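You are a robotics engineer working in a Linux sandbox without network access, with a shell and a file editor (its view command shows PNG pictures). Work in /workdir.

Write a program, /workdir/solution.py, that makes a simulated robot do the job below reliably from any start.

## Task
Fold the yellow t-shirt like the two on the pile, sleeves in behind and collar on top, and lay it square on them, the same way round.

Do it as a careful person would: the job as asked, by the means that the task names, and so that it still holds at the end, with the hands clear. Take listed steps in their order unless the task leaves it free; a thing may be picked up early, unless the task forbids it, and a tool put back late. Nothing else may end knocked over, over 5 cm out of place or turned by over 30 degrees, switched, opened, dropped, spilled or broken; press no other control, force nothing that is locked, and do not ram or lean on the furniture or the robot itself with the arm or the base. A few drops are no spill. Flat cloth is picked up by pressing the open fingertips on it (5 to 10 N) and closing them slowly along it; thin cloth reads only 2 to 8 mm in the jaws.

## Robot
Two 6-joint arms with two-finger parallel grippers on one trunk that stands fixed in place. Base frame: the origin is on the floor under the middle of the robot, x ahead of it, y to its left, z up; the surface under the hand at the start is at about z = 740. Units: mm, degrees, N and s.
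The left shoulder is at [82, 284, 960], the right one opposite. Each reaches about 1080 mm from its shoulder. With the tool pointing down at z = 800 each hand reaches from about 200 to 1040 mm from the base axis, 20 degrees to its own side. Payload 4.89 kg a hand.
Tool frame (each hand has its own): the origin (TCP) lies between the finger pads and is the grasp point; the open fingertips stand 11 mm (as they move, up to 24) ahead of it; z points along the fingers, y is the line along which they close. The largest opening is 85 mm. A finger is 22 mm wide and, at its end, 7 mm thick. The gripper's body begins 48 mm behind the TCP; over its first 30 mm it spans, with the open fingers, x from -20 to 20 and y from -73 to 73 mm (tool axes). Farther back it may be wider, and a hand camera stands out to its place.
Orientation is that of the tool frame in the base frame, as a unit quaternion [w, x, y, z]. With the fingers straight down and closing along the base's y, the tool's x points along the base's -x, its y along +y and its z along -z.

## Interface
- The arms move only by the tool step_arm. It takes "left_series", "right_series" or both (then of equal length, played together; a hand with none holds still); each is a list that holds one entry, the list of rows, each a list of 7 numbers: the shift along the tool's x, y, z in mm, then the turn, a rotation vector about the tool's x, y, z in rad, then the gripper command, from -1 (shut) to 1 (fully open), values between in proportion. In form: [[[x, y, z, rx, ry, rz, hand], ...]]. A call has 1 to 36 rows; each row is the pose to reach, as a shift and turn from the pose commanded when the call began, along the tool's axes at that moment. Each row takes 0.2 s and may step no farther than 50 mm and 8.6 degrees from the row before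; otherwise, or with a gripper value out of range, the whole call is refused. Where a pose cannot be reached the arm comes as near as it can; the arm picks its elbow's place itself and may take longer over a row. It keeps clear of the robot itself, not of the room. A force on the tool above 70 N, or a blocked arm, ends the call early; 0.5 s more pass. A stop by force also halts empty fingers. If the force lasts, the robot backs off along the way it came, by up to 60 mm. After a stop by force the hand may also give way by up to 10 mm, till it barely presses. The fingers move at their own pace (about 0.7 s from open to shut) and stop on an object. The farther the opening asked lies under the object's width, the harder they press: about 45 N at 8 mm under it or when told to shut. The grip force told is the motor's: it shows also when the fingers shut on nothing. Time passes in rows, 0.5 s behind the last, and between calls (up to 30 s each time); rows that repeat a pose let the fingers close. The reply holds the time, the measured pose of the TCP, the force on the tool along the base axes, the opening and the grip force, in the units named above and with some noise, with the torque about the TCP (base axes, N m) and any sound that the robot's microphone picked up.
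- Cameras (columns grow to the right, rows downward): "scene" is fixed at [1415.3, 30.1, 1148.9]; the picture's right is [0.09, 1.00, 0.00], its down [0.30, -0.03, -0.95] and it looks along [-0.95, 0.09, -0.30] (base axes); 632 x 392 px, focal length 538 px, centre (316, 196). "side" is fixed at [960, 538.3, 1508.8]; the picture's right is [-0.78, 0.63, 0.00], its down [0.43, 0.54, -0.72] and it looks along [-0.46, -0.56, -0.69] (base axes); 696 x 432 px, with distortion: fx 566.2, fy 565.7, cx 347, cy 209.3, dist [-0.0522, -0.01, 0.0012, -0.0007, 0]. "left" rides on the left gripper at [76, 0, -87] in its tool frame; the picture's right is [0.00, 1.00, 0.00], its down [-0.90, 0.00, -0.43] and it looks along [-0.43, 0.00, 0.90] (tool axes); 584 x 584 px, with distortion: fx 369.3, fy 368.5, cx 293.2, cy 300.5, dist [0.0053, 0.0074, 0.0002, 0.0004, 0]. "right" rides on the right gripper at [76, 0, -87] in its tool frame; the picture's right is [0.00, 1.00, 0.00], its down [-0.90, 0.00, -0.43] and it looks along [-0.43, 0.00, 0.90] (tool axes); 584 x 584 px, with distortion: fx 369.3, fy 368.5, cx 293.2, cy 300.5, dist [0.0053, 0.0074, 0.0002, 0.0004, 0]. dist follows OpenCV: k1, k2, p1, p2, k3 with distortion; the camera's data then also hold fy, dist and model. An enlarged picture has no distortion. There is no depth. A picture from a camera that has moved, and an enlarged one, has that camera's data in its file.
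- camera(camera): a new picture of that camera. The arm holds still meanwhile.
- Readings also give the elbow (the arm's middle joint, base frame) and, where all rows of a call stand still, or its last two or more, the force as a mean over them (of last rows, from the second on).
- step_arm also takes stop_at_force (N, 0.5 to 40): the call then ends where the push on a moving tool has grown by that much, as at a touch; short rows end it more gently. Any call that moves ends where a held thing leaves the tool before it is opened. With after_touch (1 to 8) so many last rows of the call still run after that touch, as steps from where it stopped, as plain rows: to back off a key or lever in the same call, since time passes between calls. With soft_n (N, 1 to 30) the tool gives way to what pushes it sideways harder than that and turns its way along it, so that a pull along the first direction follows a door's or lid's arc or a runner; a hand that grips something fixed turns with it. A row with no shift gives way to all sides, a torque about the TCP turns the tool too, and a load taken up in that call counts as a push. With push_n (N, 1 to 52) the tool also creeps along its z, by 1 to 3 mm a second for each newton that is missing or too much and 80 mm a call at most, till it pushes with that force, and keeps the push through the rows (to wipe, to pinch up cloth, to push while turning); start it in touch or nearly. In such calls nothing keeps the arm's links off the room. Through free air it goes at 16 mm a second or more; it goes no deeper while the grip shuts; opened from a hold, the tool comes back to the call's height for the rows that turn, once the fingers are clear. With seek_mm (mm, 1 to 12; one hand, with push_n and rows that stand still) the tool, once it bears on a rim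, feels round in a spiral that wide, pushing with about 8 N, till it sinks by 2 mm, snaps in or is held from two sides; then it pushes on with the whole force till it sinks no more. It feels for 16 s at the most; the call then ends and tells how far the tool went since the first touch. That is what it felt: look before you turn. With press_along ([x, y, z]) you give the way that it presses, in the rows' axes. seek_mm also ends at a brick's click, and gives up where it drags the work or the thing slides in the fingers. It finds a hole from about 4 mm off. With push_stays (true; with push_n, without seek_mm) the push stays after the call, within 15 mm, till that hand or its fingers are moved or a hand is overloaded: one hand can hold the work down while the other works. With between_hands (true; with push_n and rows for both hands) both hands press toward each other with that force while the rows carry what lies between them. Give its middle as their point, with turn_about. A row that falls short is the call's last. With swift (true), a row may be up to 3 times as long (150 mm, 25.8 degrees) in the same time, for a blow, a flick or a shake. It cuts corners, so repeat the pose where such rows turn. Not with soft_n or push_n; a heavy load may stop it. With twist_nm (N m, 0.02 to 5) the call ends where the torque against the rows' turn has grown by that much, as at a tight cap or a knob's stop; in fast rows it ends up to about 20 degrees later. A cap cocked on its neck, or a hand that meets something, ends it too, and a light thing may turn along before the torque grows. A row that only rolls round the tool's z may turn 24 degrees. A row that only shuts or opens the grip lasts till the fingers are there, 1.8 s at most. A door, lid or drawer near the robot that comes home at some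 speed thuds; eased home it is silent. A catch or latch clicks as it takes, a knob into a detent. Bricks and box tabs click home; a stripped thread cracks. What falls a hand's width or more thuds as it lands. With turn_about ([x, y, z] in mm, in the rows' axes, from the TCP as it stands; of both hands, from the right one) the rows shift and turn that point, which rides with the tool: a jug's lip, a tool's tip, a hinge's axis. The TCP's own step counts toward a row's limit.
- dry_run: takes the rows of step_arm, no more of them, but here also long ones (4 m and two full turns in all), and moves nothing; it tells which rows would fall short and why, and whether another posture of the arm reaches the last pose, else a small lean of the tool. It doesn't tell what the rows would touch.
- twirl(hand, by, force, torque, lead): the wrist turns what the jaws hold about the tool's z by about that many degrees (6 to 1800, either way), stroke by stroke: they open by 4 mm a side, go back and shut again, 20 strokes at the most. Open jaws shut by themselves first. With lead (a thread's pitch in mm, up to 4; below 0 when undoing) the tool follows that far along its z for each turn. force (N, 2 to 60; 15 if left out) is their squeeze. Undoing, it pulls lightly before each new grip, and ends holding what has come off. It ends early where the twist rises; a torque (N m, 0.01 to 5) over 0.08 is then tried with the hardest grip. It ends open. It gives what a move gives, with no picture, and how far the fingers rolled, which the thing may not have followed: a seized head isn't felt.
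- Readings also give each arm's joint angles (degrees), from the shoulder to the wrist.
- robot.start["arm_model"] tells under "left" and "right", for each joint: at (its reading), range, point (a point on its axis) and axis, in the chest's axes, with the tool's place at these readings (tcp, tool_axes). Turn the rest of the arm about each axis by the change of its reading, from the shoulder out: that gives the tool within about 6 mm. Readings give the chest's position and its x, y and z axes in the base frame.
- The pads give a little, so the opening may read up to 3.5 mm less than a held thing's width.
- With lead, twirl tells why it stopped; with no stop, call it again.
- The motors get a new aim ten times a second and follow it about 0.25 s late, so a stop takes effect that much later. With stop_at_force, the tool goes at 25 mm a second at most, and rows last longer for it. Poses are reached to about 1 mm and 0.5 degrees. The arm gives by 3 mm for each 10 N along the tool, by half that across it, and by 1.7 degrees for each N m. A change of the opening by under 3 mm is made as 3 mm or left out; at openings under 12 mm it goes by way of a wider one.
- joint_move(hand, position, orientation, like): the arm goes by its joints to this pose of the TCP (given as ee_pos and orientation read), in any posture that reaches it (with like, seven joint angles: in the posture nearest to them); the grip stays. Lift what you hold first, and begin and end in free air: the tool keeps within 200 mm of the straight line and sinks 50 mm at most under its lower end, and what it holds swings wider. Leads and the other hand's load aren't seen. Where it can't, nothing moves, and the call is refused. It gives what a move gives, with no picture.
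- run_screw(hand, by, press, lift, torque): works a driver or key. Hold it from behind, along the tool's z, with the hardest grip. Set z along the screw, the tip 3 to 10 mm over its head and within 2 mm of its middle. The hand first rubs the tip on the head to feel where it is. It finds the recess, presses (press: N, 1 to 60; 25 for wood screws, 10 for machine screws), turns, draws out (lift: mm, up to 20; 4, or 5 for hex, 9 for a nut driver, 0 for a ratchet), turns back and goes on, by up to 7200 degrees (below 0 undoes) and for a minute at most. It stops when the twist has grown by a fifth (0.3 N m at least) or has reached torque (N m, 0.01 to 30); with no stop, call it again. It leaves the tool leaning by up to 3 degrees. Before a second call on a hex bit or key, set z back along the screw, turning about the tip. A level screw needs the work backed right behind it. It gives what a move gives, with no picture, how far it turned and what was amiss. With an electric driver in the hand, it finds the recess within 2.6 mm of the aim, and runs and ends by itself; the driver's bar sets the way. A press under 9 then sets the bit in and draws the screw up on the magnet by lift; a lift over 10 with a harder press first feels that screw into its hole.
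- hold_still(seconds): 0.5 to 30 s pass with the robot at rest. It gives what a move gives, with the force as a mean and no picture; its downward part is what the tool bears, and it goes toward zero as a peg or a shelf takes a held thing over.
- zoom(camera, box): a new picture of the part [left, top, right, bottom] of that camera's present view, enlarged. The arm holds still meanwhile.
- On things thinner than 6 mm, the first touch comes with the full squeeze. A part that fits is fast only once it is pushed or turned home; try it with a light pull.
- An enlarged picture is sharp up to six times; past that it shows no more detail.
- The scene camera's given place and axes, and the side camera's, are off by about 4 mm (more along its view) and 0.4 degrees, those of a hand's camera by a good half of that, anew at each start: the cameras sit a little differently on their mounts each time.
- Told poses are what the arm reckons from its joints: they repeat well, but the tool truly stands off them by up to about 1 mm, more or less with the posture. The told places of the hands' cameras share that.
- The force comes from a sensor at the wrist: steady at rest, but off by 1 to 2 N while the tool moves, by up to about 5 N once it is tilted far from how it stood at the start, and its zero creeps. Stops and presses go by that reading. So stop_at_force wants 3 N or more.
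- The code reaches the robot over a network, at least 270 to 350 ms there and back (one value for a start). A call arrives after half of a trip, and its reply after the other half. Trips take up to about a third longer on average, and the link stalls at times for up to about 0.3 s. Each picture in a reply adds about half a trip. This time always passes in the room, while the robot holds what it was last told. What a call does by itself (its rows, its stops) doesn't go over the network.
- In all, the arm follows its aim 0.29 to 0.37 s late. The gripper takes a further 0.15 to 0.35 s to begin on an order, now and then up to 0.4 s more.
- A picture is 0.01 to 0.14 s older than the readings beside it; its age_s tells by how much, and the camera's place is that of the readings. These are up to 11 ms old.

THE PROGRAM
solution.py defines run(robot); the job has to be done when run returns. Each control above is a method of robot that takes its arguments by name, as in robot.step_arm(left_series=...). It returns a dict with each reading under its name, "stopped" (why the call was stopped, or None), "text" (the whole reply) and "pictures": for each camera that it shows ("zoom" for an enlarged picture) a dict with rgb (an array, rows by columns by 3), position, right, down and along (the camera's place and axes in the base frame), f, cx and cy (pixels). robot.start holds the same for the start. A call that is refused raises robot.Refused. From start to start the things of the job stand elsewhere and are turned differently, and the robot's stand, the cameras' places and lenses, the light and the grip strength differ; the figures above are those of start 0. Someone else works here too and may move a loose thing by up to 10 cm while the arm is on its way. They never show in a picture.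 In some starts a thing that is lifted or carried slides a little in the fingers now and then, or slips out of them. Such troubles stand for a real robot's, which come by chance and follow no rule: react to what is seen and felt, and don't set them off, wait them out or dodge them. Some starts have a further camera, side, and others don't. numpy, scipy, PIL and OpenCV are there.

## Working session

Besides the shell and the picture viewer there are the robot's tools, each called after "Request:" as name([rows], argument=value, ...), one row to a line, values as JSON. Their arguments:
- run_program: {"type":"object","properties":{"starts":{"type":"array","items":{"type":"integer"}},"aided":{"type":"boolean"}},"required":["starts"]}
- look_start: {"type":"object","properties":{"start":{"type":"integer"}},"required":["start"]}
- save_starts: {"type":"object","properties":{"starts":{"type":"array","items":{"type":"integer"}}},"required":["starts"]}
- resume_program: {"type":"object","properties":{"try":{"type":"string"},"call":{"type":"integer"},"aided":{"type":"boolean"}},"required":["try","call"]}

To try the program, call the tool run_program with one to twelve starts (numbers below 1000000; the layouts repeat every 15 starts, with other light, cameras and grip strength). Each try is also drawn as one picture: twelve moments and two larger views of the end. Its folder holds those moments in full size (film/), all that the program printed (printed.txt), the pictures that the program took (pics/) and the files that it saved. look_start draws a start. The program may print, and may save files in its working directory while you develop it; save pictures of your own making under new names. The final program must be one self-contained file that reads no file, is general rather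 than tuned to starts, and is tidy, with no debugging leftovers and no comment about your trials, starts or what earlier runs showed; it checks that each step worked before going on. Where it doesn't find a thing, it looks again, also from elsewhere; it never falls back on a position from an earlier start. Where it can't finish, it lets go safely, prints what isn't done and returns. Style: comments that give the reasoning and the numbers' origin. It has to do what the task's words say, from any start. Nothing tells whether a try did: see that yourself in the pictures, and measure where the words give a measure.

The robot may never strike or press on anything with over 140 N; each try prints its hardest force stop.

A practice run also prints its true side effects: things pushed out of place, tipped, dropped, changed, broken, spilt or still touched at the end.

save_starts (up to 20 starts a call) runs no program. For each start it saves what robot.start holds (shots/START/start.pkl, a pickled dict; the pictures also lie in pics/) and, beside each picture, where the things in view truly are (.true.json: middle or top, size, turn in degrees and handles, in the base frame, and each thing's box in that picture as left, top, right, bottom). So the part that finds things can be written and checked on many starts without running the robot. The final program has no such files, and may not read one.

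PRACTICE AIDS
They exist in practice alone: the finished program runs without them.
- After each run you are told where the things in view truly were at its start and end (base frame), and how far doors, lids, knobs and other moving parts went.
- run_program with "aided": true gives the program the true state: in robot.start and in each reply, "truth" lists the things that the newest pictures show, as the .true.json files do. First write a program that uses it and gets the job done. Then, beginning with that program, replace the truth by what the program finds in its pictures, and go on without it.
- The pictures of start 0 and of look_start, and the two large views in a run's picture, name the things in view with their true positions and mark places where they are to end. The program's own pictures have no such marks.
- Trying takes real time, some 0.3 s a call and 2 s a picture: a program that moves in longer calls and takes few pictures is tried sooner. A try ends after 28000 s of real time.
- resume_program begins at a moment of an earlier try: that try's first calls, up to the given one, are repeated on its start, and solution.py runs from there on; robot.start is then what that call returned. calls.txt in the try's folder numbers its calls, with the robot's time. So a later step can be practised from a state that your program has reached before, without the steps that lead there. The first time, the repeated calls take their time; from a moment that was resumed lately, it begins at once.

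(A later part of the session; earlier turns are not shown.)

```bash
cd /workdir; cat src/d_job.py
```

```text
# ---------------------------------------------------------------- the job

PRESS = 1.3          # mm that the fingertips are sent under the table top: 5 to 10 N on the cloth
HANG = 410.0         # the shirt's length: what hangs under the hands when they hold its hem


def over(value):
    return np.maximum(value, 0)


class Job:
    def __init__(self, robot):
        self.hands = Hands(robot)
        self.level = TABLE
        self.last_grips = []

    # ------------------------------------------------------------ finding things

    def survey(self):
        """Map the table, and find the shirt and the pile on it."""
        hands, pictures = self.hands, []
        self.room = Grid(vec(650, -100), vec(600, 1100), 5.0)
        home = {hand: hands.at[hand][1] for hand in HANDS}
        # Looking down and ahead is enough as a rule; then to either side.
        for yaw, lean in ((0, -20), (0, 15), (40, 10), (-40, 10)):
            hands.move({hand: [pose((470, home[hand]), TABLE + 510, yaw, WIDE, lean * way(yaw))] for hand in HANDS})
            hands.settle()
            pictures += [hands.picture(hand) for hand in HANDS]
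            if len(pictures) > 2 and self.map_table(pictures):
                break
        else:
            raise GiveUp("the yellow shirt and the pile were not both found")
        self.coarse = Grid(vec(600, -100), vec(460, 900), 20.0)
        self.low = {hand: self.lean_needed(hand, TABLE + 10) for hand in HANDS}
        self.high = {hand: self.lean_needed(hand, TABLE + HANG + 15) for hand in HANDS}
        self.main = min(HANDS, key=lambda hand: norm(self.pile_at - hands.arm[hand].base[:2]))
        self.find_pile(TABLE + 40)
        hands.ground = lambda xy: np.where(self.pile.distance(xy) < 20, self.pile.top, self.level)
        top = hands.feel(self.main, self.pile.frame.origin, self.pile.top)
        if top is None:
            raise GiveUp("the top of the pile was not felt")
        self.pile.top = top
        # A bare spot, near where the work will be.
        xy = self.room.xy
        bare = (self.table > 80) & (self.pile.distance(xy) > 90) & (norm(xy - self.shirt_at) > 280)
        level = hands.feel(self.main, xy[bare][np.argmin(norm(xy[bare] - vec(480, self.pile_at[1])))], TABLE)
        if level is None:
            raise GiveUp("the table was not felt")
        self.level = level

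    def map_table(self, pictures):
        views = [self.room.view(picture, TABLE + 10) for picture in pictures]
        green, yellow, red = (morph(np.any([test(rgb) & seen for rgb, seen in views], 0), cv2.MORPH_OPEN, 2)
                              for test in (is_green, is_yellow, is_red))
        green = np.any([is_green(rgb) & seen for rgb, seen in (self.room.view(p, TABLE) for p in pictures)], 0)
        green = largest(morph(morph(green, cv2.MORPH_CLOSE, 2), cv2.MORPH_OPEN, 3))
        if not green.any():
            return False
        hull = cv2.fillConvexPoly(np.zeros(green.shape, np.uint8), cv2.convexHull(cv2.findNonZero(green.astype(np.uint8))), 1) > 0
        yellow, red = largest(yellow & hull), largest(red & hull)
        if min(yellow.sum(), red.sum()) * self.room.cell ** 2 < 120 ** 2:
            return False
        self.shirt_at, self.pile_at = self.room.xy[yellow].mean(0), self.room.xy[red].mean(0)
        self.table = self.room.depth(ndimage.binary_fill_holes(morph(green | yellow | red, cv2.MORPH_CLOSE, 4)))
        return True

    def lean_needed(self, hand, z):
        """A map of the lean that the hand needs to be at height z; 500 where none will do."""
        xy = self.coarse.xy.reshape(-1, 2)
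        out = xy - self.hands.arm[hand].base[:2]
        needed = np.full(len(xy), 500.0)
        for lean in sorted(range(-42, 67, 6), key=abs):
            rest = np.flatnonzero(needed == 500)
            poses = np.zeros((len(rest), 7))
            poses[:, XY], poses[:, Z], poses[:, YAW] = xy[rest], z, bearing(out[rest].T) - 90 * np.sign(self.hands.arm[hand].base[1])
            poses[:, LEAN] = lean * out[rest] / norm(out[rest])[:, None]
            needed[rest[self.hands.can(hand, poses)]] = abs(lean)
        return needed.reshape(self.coarse.shape)

    def find_pile(self, top):
        for height in (380, 520, 620):
            picture = self.hands.look(lift(self.pile_at, top), height, hands=(self.main,))
            pile = Pile(Grid(self.pile_at, 300, 1.0), picture, top)
            if pile.found:
                self.pile_at = pile.frame.origin
                if pile.whole:
                    self.pile = pile
                    return
        raise GiveUp("the pile was not found")

    def by_reach(self, xy):
        return sorted(HANDS, key=lambda hand: self.coarse.read(self.low[hand], xy, 500) - 15 * (hand == self.main))

    def see_shirt(self, height=620):
        """The whole shirt from above, looked for anew if it is not where it was."""
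        for _ in range(3):
            picture = self.hands.look(lift(self.shirt_at, self.level), height, hands=self.by_reach(self.shirt_at))
            cloth = Cloth(Grid(self.shirt_at, 400, 2.0), [picture], self.level + 5)
            cloth.picture = picture
            if cloth.found:
                off, self.shirt_at = norm(cloth.centre - self.shirt_at), cloth.centre
                if cloth.whole and off < 130:
                    return cloth
            height = 680
        raise GiveUp("the yellow shirt is not in sight")

    # ------------------------------------------------------------ opening it out

    def open_out(self):
        """Lift and lay the shirt until it lies flat on its front; gives its outline and hem."""
        for _ in range(10):
            try:
                cloth = self.see_shirt()
                hem = next((hem for hem in find_hem(cloth, 240, 350) if hem.fault < 2.6), None)
                if hem and self.is_flat(cloth, hem) and not self.is_face_up(cloth, hem):
                    return cloth, hem
                if not (hem and self.lay_by_hem(cloth, hem)):
                    self.lay_by_ends(cloth)
            except Mishap as mishap:
                self.put_down(mishap)
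        raise GiveUp("the shirt could not be laid out flat")

    def is_flat(self, cloth, hem):
        return False

    def is_face_up(self, cloth, hem):
        return cloth.run(hem.frame.at(0, 15), hem.frame.axis) > 340 and cloth.print_area() > 500

    def lay_by_hem(self, cloth, hem):
        along = hem.line[1]
        grips = [Grip(hem.corner[side] + side * 16 * along + 10 * left_of(along), side * along, 42) for side in (1, -1)]
        # Laid on away from its collar it keeps the same side down; laid towards it, it turns over.
        heading = bearing(hem.frame.axis) + (0 if self.is_face_up(cloth, hem) else 180)
        return self.lay_out(grips, hem.width - 30, HANG, [0 if abs(wrap(heading)) < 120 else 180], heading)

    def lay_by_ends(self, cloth):
        # Views from both sides cut away what a tall heap hides of the table between its limbs.
        target, pictures = lift(cloth.centre, self.level), [cloth.picture]
        for side in (1, -1):
            aside = vec(-60, 170 * side)
            pictures.append(self.hands.look(target, 430, aside, self.by_reach(cloth.centre + aside)))
        cloth = Cloth(Grid(cloth.centre, 400, 2.0), pictures, self.level + 6)
        if not cloth.found:
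            return
        pairs = [pair for pair in itertools.combinations(cloth.ends(), 2) if norm(pair[0].xy - pair[1].xy) > 150]

        def merit(pair):
            again = all(any(norm(grip.xy - xy) < 60 for xy in self.last_grips) for grip in pair)
            return sum(grip.merit for grip in pair) + min(norm(pair[0].xy - pair[1].xy), 320) / 500 - again

        for pair in sorted(pairs, key=merit, reverse=True)[:3]:
            if self.lay_out(pair, 400, 330, [180, 0]):
                return
        self.drag(cloth)

    def places_to_lay(self, span, length, headings, by_hem):
        """Where the hands could end a lay, best first: (cost, their middle, the way they go)."""
        ends, found = self.coarse.xy.reshape(-1, 2), []
        for (rank, wanted), off in itertools.product(enumerate(headings), range(-40, 41, 10)):
            frame = Frame((0, 0), -way(wanted + off))

            def on_table(u, v):
                return self.room.read(self.table, ends + frame.at(u, v), -99)

            def lean(maps, hand, u, v):
                return self.coarse.read(maps[hand], ends + frame.at(u, v), 500)

            # Costs count as degrees of lean.
            cost = 0.15 * abs(off) + 40 * rank + 0.01 * norm(ends - self.pile_at)
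            outline = ([(160, 0), (160, 200), (210, 320), (150, 385), (60, 410), (0, 0)] if by_hem else
                       [(span / 2, 0), (170, 160), (170, length), (60, length), (60, 0)])
            for (u, v), side in itertools.product(outline, (1, -1)):
                cost += 0.25 * over(20 - on_table(side * u, v)) + over(-10 - on_table(side * u, v))
                cost += 1.5 * over(30 - self.pile.distance(ends + frame.at(side * u, v)))
            for u in (-150, -50, 50, 150):
                cost += 0.03 * over(-on_table(u, length + 60))
                cost += 0.1 * over(-self.pile.distance(ends + frame.at(u, length + 50)))
            for hand, side in zip(HANDS, np.sign(frame.across[1]) * vec(1, -1)):
                cost += 0.5 * lean(self.low, hand, side * span / 2, 0) + 0.2 * lean(self.high, hand, side * span / 2, length + 60)
                # What is to be pinched next has to be within easy reach.
                cost += (0.7 * (lean(self.low, self.main, side * 190, 320) + lean(self.low, self.main, side * 150, 0))
                         if by_hem else 0.7 * lean(self.low, hand, side * 150, length))
            found += [(cost[k], ends[k], wanted + off) for k in np.argsort(cost)[:3]]
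        return sorted(found, key=lambda place: place[0])

    def lay_way(self, end, heading, span, length, yaws):
        """Both hands' waypoints, from where the shirt hangs just clear of the table to its release.
        They go down at 30 degrees until its end trails, then at 45, at which it lies down without
        being dragged or left slack."""
        ahead, ways = way(heading), {}
        across = left_of(ahead) * np.sign(ahead[0])
        for hand, side in zip(HANDS, (1, -1)):
            xy, yaw = end + side * across * span / 2, bearing(-side * across) + yaws[hand]
            ways[hand] = [pose(xy - back * ahead, self.level + height, yaw, opening, -lean * ahead)
                          for back, height, lean, opening in (
                              (length + 60, length + 15, 15, 0), (length - 55, length - 50, 20, 0),
                              (40, 50, 28, 0), (0, 15, 28, 0), (0, 15, 28, 32), (-18, 40, 20, 32), (-18, 130, 0, 32))]
        return ways

    def lay_out(self, grips, span, length, headings, natural=None):
        """Lift the shirt by two grips, pull it taut between them and lay it down. False if the
        hands can't. `natural` is the heading that leaves the wanted side down with no turn."""
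        hands, level = self.hands, self.level - PRESS
        apart = norm(grips[0].xy - grips[1].xy)
        for cost, end, heading in self.places_to_lay(span, length, headings, natural is not None)[:12]:
            across = left_of(way(heading)) * np.sign(way(heading)[0])
            if natural is None:
                sideways = across
            else:
                sideways = turn(UP, natural - heading)[:2, :2] @ across
            pair = dict(zip(HANDS, sorted(grips, key=lambda grip: -grip.xy @ sideways)))
            for flips in ((0, 0), (180, 0), (0, -180), (180, -180)):
                yaws = dict(zip(HANDS, flips))
                down = {hand: hands.pinch_pose(hand, grip.xy, level, bearing(grip.inward) + yaws[hand], grip.opening)
                        for hand, grip in pair.items()}
                if any(start is None for start in down.values()):
                    continue
                pinch = {hand: hands.pinch_way(down[hand], pair[hand].xy, level) for hand in HANDS}
                narrow = self.lay_way(end, heading, min(apart, span), length, yaws)
                # Up first, so that the cloth leaves the table before it is carried anywhere near the pile.
                carry = {}
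                for hand in HANDS:
                    first, last = pinch[hand][-1], narrow[hand][0]
                    middle = altered(0.7 * first + 0.3 * last, z=self.level + 0.85 * length, opening=0)
                    carry[hand] = [altered(first, z=first[Z] + 30), middle, last]
                wide = self.lay_way(end, heading, span + 20, length, yaws)
                if hands.rows({hand: pinch[hand] + carry[hand] + wide[hand] for hand in HANDS}):
                    self.log("lay", cost, end, heading, flips)
                    break
            else:
                continue
            break
        else:
            return False
        self.last_grips = [grip.xy for grip in grips]
        hands.move(pinch)
        if not all(map(hands.holds, HANDS)):
            raise Mishap("a pinch missed the cloth")
        self.shirt_at = end - way(heading) * length / 2
        hands.move(carry)
        for far in (span + 30, span + 130):
            ways = {hand: way_[:1] for hand, way_ in self.lay_way(end, heading, far, length, yaws).items()}
            if not hands.rows(ways) or hands.move(ways, stride=12, stop_at_force=3):
                break
        span = norm(hands.at["left"][XY] - hands.at["right"][XY]) - 6
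        hands.move(self.lay_way(end, heading, span, length, yaws), stride=42)
        self.last_grips = [hands.at[hand][XY] for hand in HANDS]
        return True

    def drag(self, cloth):
        """With one hand, draw the shirt out by an end to where both can work on it."""
        hands, level = self.hands, self.level - PRESS
        for grip in sorted(cloth.ends(), key=lambda grip: -grip.merit):
            for hand, flip in itertools.product(self.by_reach(grip.xy), (0, 180)):
                down = hands.pinch_pose(hand, grip.xy, level, bearing(grip.inward) + flip, grip.opening)
                if down is not None and hands.rows({hand: hands.pinch_way(down, grip.xy, level)}):
                    hands.move({hand: hands.pinch_way(down, grip.xy, level)})
                    self.put_down(None)
                    return
        raise GiveUp("no part of the shirt is within reach")

    def put_down(self, mishap):
        """Lay down whatever still hangs from a hand, drawn out along the table, and open up."""
        hands = self.hands
        self.log("put down", mishap)
        holding = [hand for hand in HANDS if hands.holds(hand)]
        for hand in HANDS:
            if hand not in holding[-1:] and hands.at[hand][OPENING] == 0:
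                now = altered(hands.at[hand], opening=50)
                hands.move({hand: [now, altered(now, z=max(now[Z], self.level + 150))]})
        if holding:
            hand = holding[-1]
            _, end, heading = self.places_to_lay(400, 200, [180], False)[0]
            middle, across = end - 100 * way(heading), left_of(way(heading)) * np.sign(way(heading)[0])
            side = across * (1 if hand == "left" else -1)
            self.shirt_at = middle
            yaw = hands.yaw_for(hand, middle, bearing(-side))
            now = hands.at[hand]
            for back, height in ((240, 480), (120, 420), (0, 380), (-100, 300)):
                way_ = [altered(now, z=max(now[Z], self.level + 200)),
                        pose(middle - back * side, self.level + height, yaw, 0),
                        pose(middle + 190 * side, self.level + 45, yaw, 0), pose(middle + 220 * side, self.level + 15, yaw, 0)]
                way_ += [altered(way_[-1], opening=45), altered(way_[-1], z=self.level + 140, opening=45)]
                if hands.rows({hand: way_}):
                    try:
                        hands.move({hand: way_})
                    except Mishap as second:
                        self.put_down(second)
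                    return
            raise GiveUp("the shirt can't be laid down")
```

```bash
cd /workdir; cat my/e7.py my/dev.py
```

```text
VAR={0:('sh','along','mid','vert'),2:('hs','along','wide','vert'),3:('mhs','along','mid','scoop'),4:('sh','perp','wide','scoop'),
     5:('two','along','two','vert'),7:('two','along','mid','scoop'),8:('hs','perp','mid','vert'),9:('sh','along','wide','scoop'),
     10:('msh','along','collar','vert'),12:('sh','along','mid','vert'),13:('two','perp','two','scoop'),14:('msh','perp','mid','vert')}
def fold_way(job,hand,a,b,closing,opening,flip,pick=16,drop=42,under=0.,onto=14.,rise=.72):
    H=job.hands; d=unit(b-a); level=job.level-PRESS+under
    yaw=bearing(d)+flip+(90 if closing=='perp' else 0)
    down=H.pinch_pose(hand,a,level,yaw,opening,0 if closing=='perp' else pick*(-1 if flip else 1))
    if down is None: return None
    pinch=H.pinch_way(down,a,level); first=pinch[-1]; r=norm(b-a)/2; arc=[]
    if closing=='perp': drop=min(drop,35); onto+=6
    for t in (.15,.3,.5,.7,.85,1):
        arc.append(altered(first,xy=a+d*r*(1-np.cos(np.pi*t))*.6+d*2*r*t*.4,z=job.level+(onto+7)*t+rise*r*np.sin(np.pi*t),lean=first[LEAN]*(1-t)-drop*t*d,opening=0))
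    e=arc[-1]
    arc+=[altered(e,opening=32),altered(e,xy=b+22*d,z=e[Z]+22,opening=32),altered(e,xy=b+30*d,z=e[Z]+110,lean=e[LEAN]*.5,opening=32)]
    return pinch,arc
def fold(job,a,b,closing,opening,**k):
    H=job.hands; best=None
    for hand in job.by_reach((a+b)/2):
        for flip in (0,180):
            w=fold_way(job,hand,a,b,closing,opening,flip,**k)
            rows=w and H.rows({hand:w[0]+w[1]})
            if rows:
                c=len(rows[hand])+(3*(flip!=0) if closing=='along' else 0)+10*(hand!=job.main)
                if best is None or c<best[0]: best=(c,hand,w,flip)
    if best is None: log('NO PLAN',a,b); return
    _,hand,w,flip=best; log('fold',hand,a,b,flip)
    now=H.at[hand]
    H.make_way(hand,H.links(hand,H.rows({hand:w[0]+w[1]})[hand]))
    H.move({hand:w[0]})
    try: H.move({hand:w[1]},stride=40)
    except Mishap as m:
        log('mishap',m); n=altered(H.at[hand],opening=40); H.move({hand:[n,altered(n,z=n[Z]+100)]})
def fold2(job,pairs,closing,opening,**k):
    H=job.hands
    for order in (pairs,pairs[::-1]):
        for flips in itertools.product((0,180),repeat=2):
            w={h:fold_way(job,h,a,b,closing,opening,f,**k) for h,(a,b),f in zip(HANDS,order,flips)}
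            if all(w.values()) and H.rows({h:w[h][0]+w[h][1] for h in HANDS}):
                log('fold2',flips); H.move({h:w[h][0] for h in HANDS})
                try: H.move({h:w[h][1] for h in HANDS},stride=40)
                except Mishap as m:
                    log('mishap',m); H.move({h:[altered(H.at[h],opening=40),altered(H.at[h],z=H.at[h][Z]+100,opening=40)] for h in HANDS})
                return True
    log('NO PLAN two')
def peek(job,tag,height=470):
    TAG[0]=tag; p=job.hands.look(lift(job.shirt_at,job.level),height,hands=(job.main,))
    return Cloth(Grid(job.shirt_at,400,2.),[p],job.level+8)
def run(robot):
    spy=Spy(robot,215); job=Job(spy); sid=start_id(robot); log('start',sid,VAR.get(sid%15)); H=job.hands
    order,closing,hemv,carry=VAR.get(sid%15,VAR[0])
    try:
        job.survey(); log('pile',job.pile.frame.origin,bearing(job.pile.frame.axis),job.pile.width,job.pile.length,job.pile.top,job.pile.contrast,'level',job.level,spy.pile and (spy.pile['centre'],spy.pile['yaw']))
        TAG[0]='o'
        Job.is_flat=lambda s,c,h: (log('flat?',h.fault,h.width,c.area/1000,c.run(h.frame.at(0,15),h.frame.axis)+15,c.print_area()),c.area>115000)[1]
        cloth,hem=job.open_out(); F=hem.frame; E=hem.width/2; o=92
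        log('frame',F.origin,bearing(F.axis),E)
        across=lambda p,side: F.at(side*(2*o+13)-F.own(p)[0],F.own(p)[1])
        for side in (1,-1):
            def point(kind):
                u,v=F.own(cloth.edge); inset=13 if closing=='along' else 10
                if kind=='s':
                    k=np.argmax(np.where(v>240,side*u,-1e9)); p=F.at(u[k]-side*(inset+3),v[k]); return p,across(p,side)
                if kind=='m':
                    p=F.at(side*(E-inset),190); return p,across(p,side)
                oc=np.array(spy.y['own_corners'])[:2]; c=max(oc,key=lambda p:side*F.own(p[:2])[0]); cu,cv=F.own(c[:2])
                v0=12 if closing=='along' else 16
                return F.at(cu-side*inset,cv+v0),across(F.at(side*(E-inset),v0),side)
            op=44
            if order=='two' and fold2(job,[point('s'),point('h')],closing,op):
                cloth=peek(job,f'side{side}'); continue
            for kind in (order if order!='two' else 'sh'):
                a,b=point(kind)
                if side*(F.own(a)[0]-F.own(b)[0])<45: log('skip',kind); continue
                fold(job,a,b,closing,op); cloth=peek(job,f'side{side}{kind}')
        u,v=F.own(cloth.edge); top=v.max(); v0=-cloth.run(F.at(0,30),-F.axis)+30; vf=top-222; to=lambda v:2*vf+18-v; log('top',top,v0)
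        if hemv=='two' and fold2(job,[(F.at(s*68,v0+12),F.at(s*68,to(v0+12))) for s in(1,-1)],'perp',44,under=2,onto=24): pass
        elif hemv=='wide': fold(job,F.at(0,v0+14),F.at(0,to(v0+14)),'along',85,under=2,onto=24)
        elif hemv=='collar':
            t=cloth.run(F.at(0,30),F.axis)+30; fold(job,F.at(0,t-18),F.at(0,2*vf-18-(t-18)),'perp',60,under=0,onto=20)
        else: fold(job,F.at(0,v0+12),F.at(0,to(v0+12)),'perp',44,onto=24)
        job.shirt_at=F.at(0,top-110 if hemv!='collar' else 100); cloth=peek(job,'half')
        H.look(lift(job.shirt_at,job.level),200,aside=vec(0,-300),hands=(job.main,))
        u,v=F.own(cloth.edge); sg=-1 if hemv=='collar' else 1; inward=sg*F.axis
        uc=(u.max()+u.min())/2; c=F.at(uc,F.own(cloth.centre)[1]); edge=c-inward*cloth.run(c,-inward)
        P=job.pile; hand=job.main; level=job.level-PRESS
        go=-P.frame.axis; dth=wrap(bearing(go)-bearing(F.axis)); end=P.frame.at(0,-P.length/2+14); L=225
        for flip in (90,-90):
            yaw=H.yaw_for(hand,edge,bearing(inward)+flip)
            if carry=='vert':
                a=edge+16*inward; down=H.pinch_pose(hand,a,level+1,yaw,60)
                if down is None: continue
                pinch=H.pinch_way(down,a,level+1)
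            else:
                def at(w,s,z=0):
                    p=pose(edge+s*inward,level+.6+z,yaw,w,32*inward); R=tool(p)[1]; y=R[:,1]*np.sign(R[2,1])
                    p[TIP]+=(SHUT_TIP-tip_ahead(max(w,12)))*R[:,2]+y*(w/2)+UP*2; return p
                pinch=[at(64,-22,110),at(64,-22,40),at(64,-22,12),at(64,-20),at(64,-5),at(64,10)]+[at(w,10) for w in(53,42,31,20,10,0,0)]
            f=pinch[-1]; y2=yaw+dth
            way_=[altered(f,z=f[Z]+40,xy=f[XY]+10*inward),altered(f,xy=f[XY]+130*inward,z=job.level+250,lean=(0,0)),altered(f,xy=f[XY]+130*inward,z=P.top+L+25,lean=(0,0)),pose(end-(L+45)*go,P.top+L+20,y2,0,-15*go)]
            lay=[pose(end-(L-50)*go,P.top+L-40,y2,0,-30*go),pose(end-35*go,P.top+45,y2,0,-48*go),pose(end,P.top+16,y2,0,-50*go),pose(end,P.top+16,y2,34,-50*go),pose(end+35*go,P.top+40,y2,34,-50*go),pose(end+50*go,P.top+150,y2,34,-20*go)]
            if H.rows({hand:pinch+way_+lay}):
                H.move({hand:pinch}); H.move({hand:way_}); TAG[0]='hang'
                p=spy.camera(camera='scene')['pictures'].get('scene')
                if p: cv2.imwrite('hang.jpg',p['rgb'][:,:,::-1])
                H.move({hand:lay},stride=36); break
        else: log('NO PLAN carry')
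        job.shirt_at=P.frame.origin; cloth=peek(job,'end',420)
        H.look(lift(job.shirt_at,job.level+40),160,aside=vec(-250,-150),hands=(job.main,))
    except TimeUp: log('time up')
    except Exception: log(traceback.format_exc())

# ======================= dev harness
import time, pickle, traceback
LOG=open('log.txt','a',buffering=1)
def log(*a): print(*[np.round(x,1).tolist() if isinstance(x,(np.ndarray,float)) else x for x in a],file=LOG)
Job.log=staticmethod(log)
class TimeUp(BaseException): pass
class Spy:
    def __init__(s,robot,limit):
        s.r=robot; s.start=robot.start; s.Refused=robot.Refused; s.n=0; s.t=robot.start.get('t',0); s.limit=limit; s.y=None; s.pile=None; s.calls=0; s.t0=time.time(); s.note(robot.start)
    def note(s,r):
        for t in r.get('truth',[]) or []:
            if 'yellow' in t['name']: s.y=t
            if 'red' in t['name']: s.pile=t
    def step_arm(s,**k):
        if s.t>s.limit: raise TimeUp()
        t0=time.time(); r=s.r.step_arm(**k); s.t=r['t']; s.calls+=1
        m=f"t={r['t']:.1f} #{s.calls} real={time.time()-t0:.0f}"
        for h in HANDS:
            if h+'_series' in k: m+=f" | {h[0]}{len(k[h+'_series'][0])} {np.round(r[h+'_ee_pos']).astype(int).tolist()} F={r[h+'_contact_force']} w={r[h+'_grip_width']}"
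        log(m,(r['stopped'] or '')[:90]); return r
    def hold_still(s,**k):
        s.calls+=1; r=s.r.hold_still(**k); s.t=r['t']; return r
    def camera(s,**k):
        s.calls+=1; r=s.r.camera(**k); s.note(r); return r
    def __getattr__(s,n): return getattr(s.r,n)
TAG=['s']
_pic=Hands.picture
def _picture(self,hand):
    p=_pic(self,hand); s=self.robot; s.n+=1
    name=f'p{s.n:02d}_{TAG[0]}'
    pickle.dump({'pic':{**p,'rgb':cv2.imencode('.png',p['rgb'])[1],'clear':cv2.imencode('.png',p['clear'])[1].ravel()},'truth':s.y,'pile':s.pile,'t':s.t},open(name+'.pkl','wb'))
    if s.y: log('pic',name,f'#{s.calls}',{k:s.y.get(k) for k in('own_corners','neck','top_z','lies_open')})
    else: log('pic',name,f'#{s.calls}')
    return p
Hands.picture=_picture
```

```bash
cd /workdir; cat my/osheet.py my/t5.py my/lg.py my/fake.py my/off.py; cat shots/0/pics/*right*.true.json 2>/dev/null | head -c 2500; ls runs | head -80; ls runs/007_start5
```

```text
"""ortho contact sheet: osheet.py RUN starts pattern cols h half"""
exec(open('/workdir/my/off.py').read())
run,starts,pat,cols,h,half=sys.argv[1],sys.argv[2].split(','),sys.argv[3],int(sys.argv[4]),int(sys.argv[5]),int(sys.argv[6])
import re
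ims=[]
for s in starts:
    row=[]
    for f in sorted(glob.glob(f'/workdir/runs/{run}_start{s}/p*.pkl')):
        n=f.split('/')[-1][:-4]
        if not re.search(pat,n): continue
        p,t,d=load(f); H=p['position'][2]-745
        if 'top' in sys.argv and H<520 and n.endswith('_o'): continue
        aim=p['along']*np.cos(.19)-p['down']*np.sin(.19); c=p['position']+aim*H/-aim[2]
        if aim[2]>-.72: im=bgr(p['rgb'][40:400,110:470])
        else:
            g=Grid(c,half+60,4.); cl=Cloth(g,[p],748)
            g=Grid(cl.centre if cl.found else c,half,2*half/h); im=bgr(g.view(p,748 if 'end' not in n else 790)[0])
        im=cv2.resize(im,(h,h)); text(im,f"{s} {n} t={d['t']:.0f}"); row.append(im)
    if 'rows' in sys.argv:
        row=row[:cols*2]
        while len(row)%cols: row.append(np.zeros((h,h,3),np.uint8))
    ims+=row
cv2.imwrite('/workdir/my/v.png',mont(ims,cols,h))
exec(open('/workdir/my/off.py').read())
ims=[]
for s,o,b in((5,(691.5,37.2),-137.2),(7,(662.3,-11.1),-149.9),(13,(665.4,-230.4),143.2)):
    F=Frame(o,way(b))
    for n in('p10','p11','p12'):
        p,t,d=load(glob.glob(f'runs/007_start{s}/{n}*.pkl')[0])
        V,U=np.meshgrid(np.arange(450,-50,-1.),np.arange(250,-250,-1.),indexing='ij'); xy=F.at(U,V)
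        c,r=project(p,np.dstack([xy,np.full(U.shape,750.)])); im=bgr(cv2.remap(p['rgb'],c.astype('f4'),r.astype('f4'),cv2.INTER_CUBIC))
        for u in(-92,0,92): im[::4,250-u]=(255,0,0)
        for v in range(0,401,100): im[450-v,::6]=(255,0,0)
        for q in t['own_corners']+[t['neck']]:
            u,v=F.own(np.array(q[:2])); cv2.circle(im,(int(250-u),int(450-v)),3,(0,0,255),-1)
        ims.append(im)
cv2.imwrite('my/v.png',mont(ims,3,500))
import sys,re
run=sys.argv[1]; t0=float(sys.argv[3]) if len(sys.argv)>3 else 0; t1=float(sys.argv[4]) if len(sys.argv)>4 else 1e9
for s in sys.argv[2].split(','):
    print('==',s); t=0
    for l in open(f'/workdir/runs/{run}_start{s}/log.txt'):
        m=re.match(r't=([\d.]+)',l)
        if m: t=float(m.group(1))
        if t<t0 or t>t1: continue
        l=re.sub(r'-?\d+\.\d+',lambda m:(str(round(float(m.group()))) if abs(float(m.group()))>20 else m.group()),l)
        l=l.replace(', ',',').replace('the force on the tool','F').replace("'",'').replace('stopped in row','STOP')
        print(l.rstrip()[:230])
"""kinematic stand-in for smoke tests; the shirt is a scripted polygon"""
import pickle,sys,os,numpy as np,cv2,json,glob
from scipy.spatial.transform import Rotation as Ro
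EDGE={0:(80,255),1:(-370,265),2:(-70,215),3:(-170,300),4:(-220,260),5:(30,200),7:(330,210),8:(-170,290),9:(-230,295),10:(20,200),11:(30,205),12:(-120,245),13:(330,200),14:(40,205)}
HP={0:(801,66,839,-186,-93),1:(752,-403,778,-673,-74),2:(703,-82,740,-361,-90),3:(844,-177,880,-485,-69),4:(794,-222,828,-521,-88),5:(708,26,791,-253,-112),7:(733,359,750,60,-90),8:(842,-171,807,-482,-105),9:(836,-206,840,-520,-90),10:(743,20,766,-286,-95),11:(736,29,746,-256,-82),12:(759,-105,808,-429,-114),13:(696,330,749,60,-64),14:(774,52,777,-283,-72)}
HEAP=[(135,40),(135,-20),(85,-55),(40,-115),(-35,-135),(-38,-85),(30,-72),(-40,-70),(-135,-70),(-140,-20),(-110,15),(-50,15),(-90,45),(-55,62),(-15,50),(-70,125),(-45,145),(30,105)]
LAY1=[(0,210),(35,215),(45,165),(290,155),(290,-155),(45,-165),(35,-215),(0,-210)]
FLAT=[(0,155),(240,158),(310,210),(370,170),(410,60),(390,0),(410,-60),(370,-170),(310,-210),(240,-158),(0,-155)]
class Fake:
    class Refused(Exception): pass
    def __init__(s,n):
        s.start=pickle.load(open(f'/workdir/shots/{n}/start.pkl','rb')); s.L=n%15; s.t=0; s.stage=0
        s.p={h:np.array(s.start[h+'_ee_pos']) for h in('left','right')}; s.R={h:Ro.from_quat(np.roll(s.start[h+'_orientation'],-1)).as_matrix() for h in s.p}; s.w={h:85. for h in s.p}
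        s.poly=np.array(HEAP)+HP[s.L][:2]; s.frame=None
    def rd(s,st=None):
        r={'t':s.t,'stopped':st,'text':''}
        for h in s.p: r.update({h+'_ee_pos':s.p[h].tolist(),h+'_orientation':np.roll(Ro.from_matrix(s.R[h]).as_quat(),1).tolist(),h+'_grip_width':max(4,round(s.w[h],1)),h+'_contact_force':[0,0,0]})
        return r
    def hold_still(s,seconds): s.t+=seconds+.4; return s.rd()
    def step_arm(s,left_series=None,right_series=None,stop_at_force=None,**k):
        S={h:np.array(x[0]) for h,x in(('left',left_series),('right',right_series)) if x}; p0=dict(s.p); R0=dict(s.R); s.t+=.85
        for a in S.values():
            assert 1<=len(a)<=36; b=np.vstack([np.zeros(7),a]); assert np.linalg.norm(np.diff(b[:,:3],axis=0),axis=1).max()<=50
            assert np.degrees((Ro.from_rotvec(b[:-1,3:6]).inv()*Ro.from_rotvec(b[1:,3:6])).magnitude()).max()<=8.6
        for i in range(len(a)):
            s.t+=.2; was=all(w<1 for w in s.w.values()); prev=(s.p['left']+s.p['right'])/2
            for h,a in S.items(): s.p[h]=p0[h]+R0[h]@a[i,:3]; s.R[h]=R0[h]@Ro.from_rotvec(a[i,3:6]).as_matrix(); s.w[h]=(a[i,6]+1)*42.5
            mid=(s.p['left']+s.p['right'])/2
            if was and mid[2]>1000: s.hi=mid
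            if was and s.w['left']>1:
                s.stage+=1; d=(s.p['left']-s.p['right'])[:2]; d/=np.linalg.norm(d); v=np.array([-d[1],d[0]]); v*=np.sign(v@(s.hi-mid)[:2])
                s.poly=np.array([mid[:2]+v*(x-15)+d*y for x,y in(LAY1 if s.stage==1 else FLAT)]); s.frame=(mid[:2]-15*v,v,d)
            if stop_at_force:
                if len(S)==2 and np.linalg.norm(s.p['left']-s.p['right'])>(410 if s.stage==0 else 288): return s.rd('force')
                if len(S)==1:
                    h=list(S)[0]; z=782 if np.linalg.norm(s.p[h][:2]-HP[s.L][2:4])<90 else 740
                    if s.p[h][2]-11<z: s.p[h][2]=z+11; return s.rd('force')
        return s.rd()
    def camera(s,camera):
        if camera=='scene': return {'pictures':{}}
        R=s.R[camera]; P=dict(position=s.p[camera]+R@[76,0,-87],right=R[:,1],down=R@[-.902,0,-.432],along=R@[-.432,0,.902],f=369.,cx=292.,cy=292.)
        im=np.zeros((584,584,3),np.uint8)+110
        def poly(q,z,c,line=False):
            q=np.array(q,float); q=np.vstack([np.linspace(a,b,30) for a,b in zip(q,np.roll(q,-1,0))]); X=np.c_[q,np.full(len(q),z)]-P['position']; d=np.maximum(X@P['along'],20)
            u=(np.c_[292+369*X@P['right']/d,292+369*X@P['down']/d]*8).astype(np.int32)
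            cv2.polylines(im,[u],False,c,2,8,3) if line else cv2.fillPoly(im,[u],c,8,3)
        ye,xe=EDGE[s.L]; poly([(xe,ye),(xe+270,ye),(xe+270,ye+130),(xe+820,ye+130),(xe+820,ye-1200),(xe,ye-1200)],740,(130,170,145))
        a=np.radians(HP[s.L][4]+90); v=np.array([np.cos(a),np.sin(a)]); u=np.array([-v[1],v[0]]); c=np.array(HP[s.L][2:4])
        poly([c+i*114*v+j*94*u for i,j in((1,1),(1,-1),(-1,-1),(-1,1))],776,(230,100,90)); poly([c+95*v+45*u,c+65*v,c+95*v-45*u],776,(170,70,60),True)
        poly(s.poly,744,(250,230,100)); P['rgb']=im; s.t+=.5
        r={'pictures':{camera:P}}
        if s.stage>1:
            o,v,d=s.frame; r['truth']=[{'name':'yellow t-shirt','own_corners':[[*(o+v*x+d*y),745] for x,y in((0,155),(0,-155),(310,-210),(310,210))],'neck':[*(o+v*388),745]}]
        return r
if __name__=='__main__':
    os.makedirs('/tmp/fk',exist_ok=True); os.chdir('/tmp/fk'); src=open('/workdir/solution.py').read()
    import time
    for n in map(int,sys.argv[1].split(',')):
        os.system('rm -f /tmp/fk/*'); G={'__name__':'sol'}; exec(compile(src,'/workdir/solution.py','exec'),G); f=Fake(n); t0=time.time(); G['run'](f)
        print('== start',n,'sim',round(f.t),'cpu',round(time.time()-t0,1))
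        if os.path.exists('log.txt'): print(''.join(l[:200]+('\n' if len(l)>200 else '') for l in open('log.txt') if len(sys.argv)>2 or not l.startswith(('t=','pic'))),end='')
import pickle,glob,sys,json
exec(open('/workdir/src/a_geom.py').read()); exec(open('/workdir/src/b_see.py').read())
sys.path.insert(0,'/workdir/my'); from montage import mont
ST=pickle.load(open('/workdir/shots/0/start.pkl','rb'))
ARMS={h:Arm(ST['arm_model'][h],np.array(ST['chest position'])) for h in HANDS}
def qR(q): return Rotation.from_quat(np.roll(q,-1)).as_matrix()
def prep(p,r,h=None):
    if h is None: h=min(HANDS,key=lambda h:norm(np.array(r[h+'_ee_pos'])-p['position']))
    o=HANDS[h=='left']
    p['clear']=clear_of_robot(p,np.array(r[h+'_ee_pos']),qR(r[h+'_orientation']),r[h+'_grip_width'],ARMS[o].solve(np.array(r[o+'_ee_pos']),qR(r[o+'_orientation']))[0]); return p
def load(f):
    d=pickle.load(open(f,'rb')); p=d['pic']; p['rgb']=cv2.imdecode(p['rgb'],1)
    if p.get('clear') is None:
        if 'left_ee_pos' in d.get('read',{}): prep(p,d['read'])
        else:
            L=np.radians(CAMERA_LEAN); y=p['right']; z=np.cos(L)*p['along']-np.sin(L)*p['down']; z=unit(z); x=np.cross(y,z); R=np.stack([x,y,z],1)
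            p['clear']=clear_of_robot(p,p['position']-R@CAMERA,R,85,{})
    elif p['clear'].ndim==1: p['clear']=cv2.imdecode(p['clear'],0)
    return p,d.get('truth'),d
def px(g,xy): return tuple(int(round(v)) for v in ((g.corner-xy)/g.cell)[::-1])
def bgr(rgb): return np.ascontiguousarray(np.clip(rgb,0,255).astype(np.uint8)[:,:,::-1])
def text(im,s,y=14): cv2.putText(im,s,(3,y),0,.45,(0,0,0),3); cv2.putText(im,s,(3,y),0,.45,(255,255,255),1)
{"time_s": 0.0, "things": [{"name": "yellow t-shirt", "centre": [801.0, 66.0, 762.0], "corners": [[666.0, 13.0, 742.0], [828.0, -33.0, 745.0], [911.0, 107.0, 759.0], [747.0, 209.0, 746.0]], "top_z": 809.0, "own_corners": [[767.0, 85.0, 742.0], [749.0, 69.0, 742.0], [782.0, -23.0, 741.0], [730.0, 183.0, 743.0]], "lies_open": 0.27, "neck": [817.0, 114.0, 741.0], "box": [394, 316, 598, 463]}, {"name": "folded red t-shirt", "centre": [839.0, -186.0, 771.0], "size": [189.0, 229.0, 21.0], "yaw": -93.0, "tilt": 0, "foot_top_z": [761.0, 782.0], "box": [223, 372, 363, 500]}, {"name": "folded blue t-shirt", "centre": [849.0, -187.0, 750.0], "size": [189.0, 229.0, 21.0], "yaw": -96.0, "tilt": 0, "foot_top_z": [738.0, 762.0], "box": [235, 365, 367, 444]}]}002_start0
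003_start0
003_start10
003_start2
005_start0
005_start10
005_start11
005_start14
005_start15
005_start17
005_start2
005_start20
005_start25
005_start29
005_start5
005_start6
006_start0
006_start10
006_start11
006_start2
007_start0
007_start10
007_start12
007_start13
007_start14
007_start2
007_start3
007_start4
007_start5
007_start7
007_start8
007_start9
calls.txt
film
film.png
hang.jpg
log.txt
p01_s.pkl
p02_s.pkl
p03_s.pkl
p04_s.pkl
p05_s.pkl
p06_o.pkl
p07_o.pkl
p08_o.pkl
p09_o.pkl
p10_o.pkl
p11_side1.pkl
p12_side-1.pkl
p13_half.pkl
p14_half.pkl
p15_end.pkl
p16_end.pkl
pics
printed.txt
solution.py
```

View /workdir/start0/pics/000_side.png

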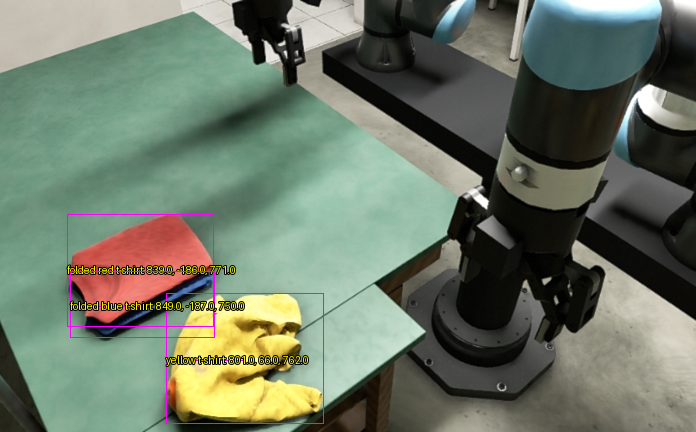

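```bash
cd /workdir; rm -f my/v.png; python3 my/t5.py; cat runs/007_start5/printed.txt | tail -20; python3 my/lg.py 007 5 100 300
```

```text
== 5
t=104 #39 real=58 | l23 [603,138,893] F=[-0.5,-1.3,-0.1] w=32 | r23 [783,-75,895] F=[-0.6,-0.4,-0.3] w=32
t=106 #40 real=3 | l7 [398,218,1145] F=[0.0,-0.2,-0.3] w=32 | r7 [784,-75,895] F=[-0.1,-0.2,0.2] w=32
t=110 #41 real=4 | r16 [574,-112,1256] F=[0.1,0.2,0.2] w=85
pic p10_o #43 {own_corners: [[595,149,744],[777,-76,747],[585,-297,741],[354,-82,741]],neck: [378,-231,742],top_z: 770,lies_open: 0.91}
flat? 0.8 317 139 420 0.0
frame [692,37] -137 158
fold2 (0,0)
t=125 #44 real=103 | l29 [761,-78,768] F=[-4.5,-2.0,14.4] w=7.6 | r29 [594,-307,767] F=[0.5,0.2,7.7] w=7.6
t=130 #45 real=62 | l17 [697,26,890] F=[-1.1,-1.3,0.6] w=32 | r17 [451,-152,893] F=[0.5,-0.1,0.0] w=32
t=134 #46 real=4 | l16 [702,98,1142] F=[-0.4,-0.6,0.2] w=32 | r16 [451,-152,893] F=[0.4,0.2,-0.2] w=32
t=139 #47 real=5 | r17 [588,-104,1106] F=[-0.6,0.3,-0.1] w=85
pic p11_side1 #49 {own_corners: [[588,161,741],[724,-20.0,762],[480,-189,758],[360,-82,741]],neck: [402,-236,742],top_z: 781,lies_open: 0.68}
fold2 (0,0)
t=151 #50 real=235 | l20 [584,149,768] F=[-3.7,-3.6,10.5] w=6.9 | r20 [319,-60,768] F=[2.4,3.0,10.9] w=7.6
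t=156 #51 real=117 | l17 [671,37,892] F=[-0.5,0.7,-0.6] w=32 | r17 [450,-207,893] F=[-0.7,-0.2,0.0] w=32
t=159 #52 real=4 | l7 [666,124,1143] F=[0.2,-0.2,-0.2] w=32 | r7 [450,-207,893] F=[-0.5,-0.1,0.2] w=32
t=161 #53 real=4 | r6 [589,-105,1106] F=[-0.7,-0.3,0.0] w=85
pic p12_side-1 #55 {own_corners: [[649,77,777],[721,-20.0,763],[478,-185,759],[417,-171,756]],neck: [402,-234,742],top_z: 785,lies_open: 0.46}
top 417 -20.0
NO PLAN two
fold right [697,43] [386,-246] 0
t=166 #56 real=4 | l6 [400,123,1144] F=[0.0,-0.2,0.4] w=32 | r6 [589,-105,1106] F=[-0.5,0.4,0.3] w=85
t=177 #57 real=171 | r19 [699,42,766] F=[-2.3,-2.1,9.7] w=8.0
t=183 #58 real=170 | r22 [358,-270,909] F=[0.1,-0.6,-0.2] w=32
t=185 #59 real=4 | r7 [518,-172,1106] F=[-0.3,0.2,0.1] w=85
pic p13_half #61 {own_corners: [[434,-166,770],[467,-256,759],[482,-183,752],[421,-167,753]],neck: [406,-228,742],top_z: 793,lies_open: 0.23}
t=189 #62 real=4 | r7 [521,-391,876] F=[-0.9,-2.1,0.4] w=85
pic p14_half #64 {own_corners: [[434,-166,770],[467,-256,759],[482,-183,752],[421,-167,753]],neck: [406,-228,742],top_z: 793,lies_open: 0.23}
t=199 #65 real=101 | r22 [528,-118,772] F=[-0.8,0.3,23] w=10.4
t=204 #66 real=171 | r19 [944,-315,1050] F=[0.3,0.4,-0.5] w=8.0
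t=210 #68 real=102 | r19 [643,-198,954] F=[0.8,-0.3,-0.6] w=34
t=213 #69 real=6 | r14 [801,-263,1063] F=[-0.5,0.0,0.2] w=85
pic p15_end #71 {own_corners: [[860,-221,811],[809,-339,789],[759,-272,809],[812,-236,822]],neck: [839,-300,801],top_z: 840,lies_open: 0.21}
t=218 #72 real=6 | r7 [648,-374,928] F=[0.7,-2.7,0.4] w=85
pic p16_end #74 {own_corners: [[860,-221,811],[809,-339,789],[759,-272,809],[812,-236,822]],neck: [839,-300,801],top_z: 840,lies_open: 0.21}
```

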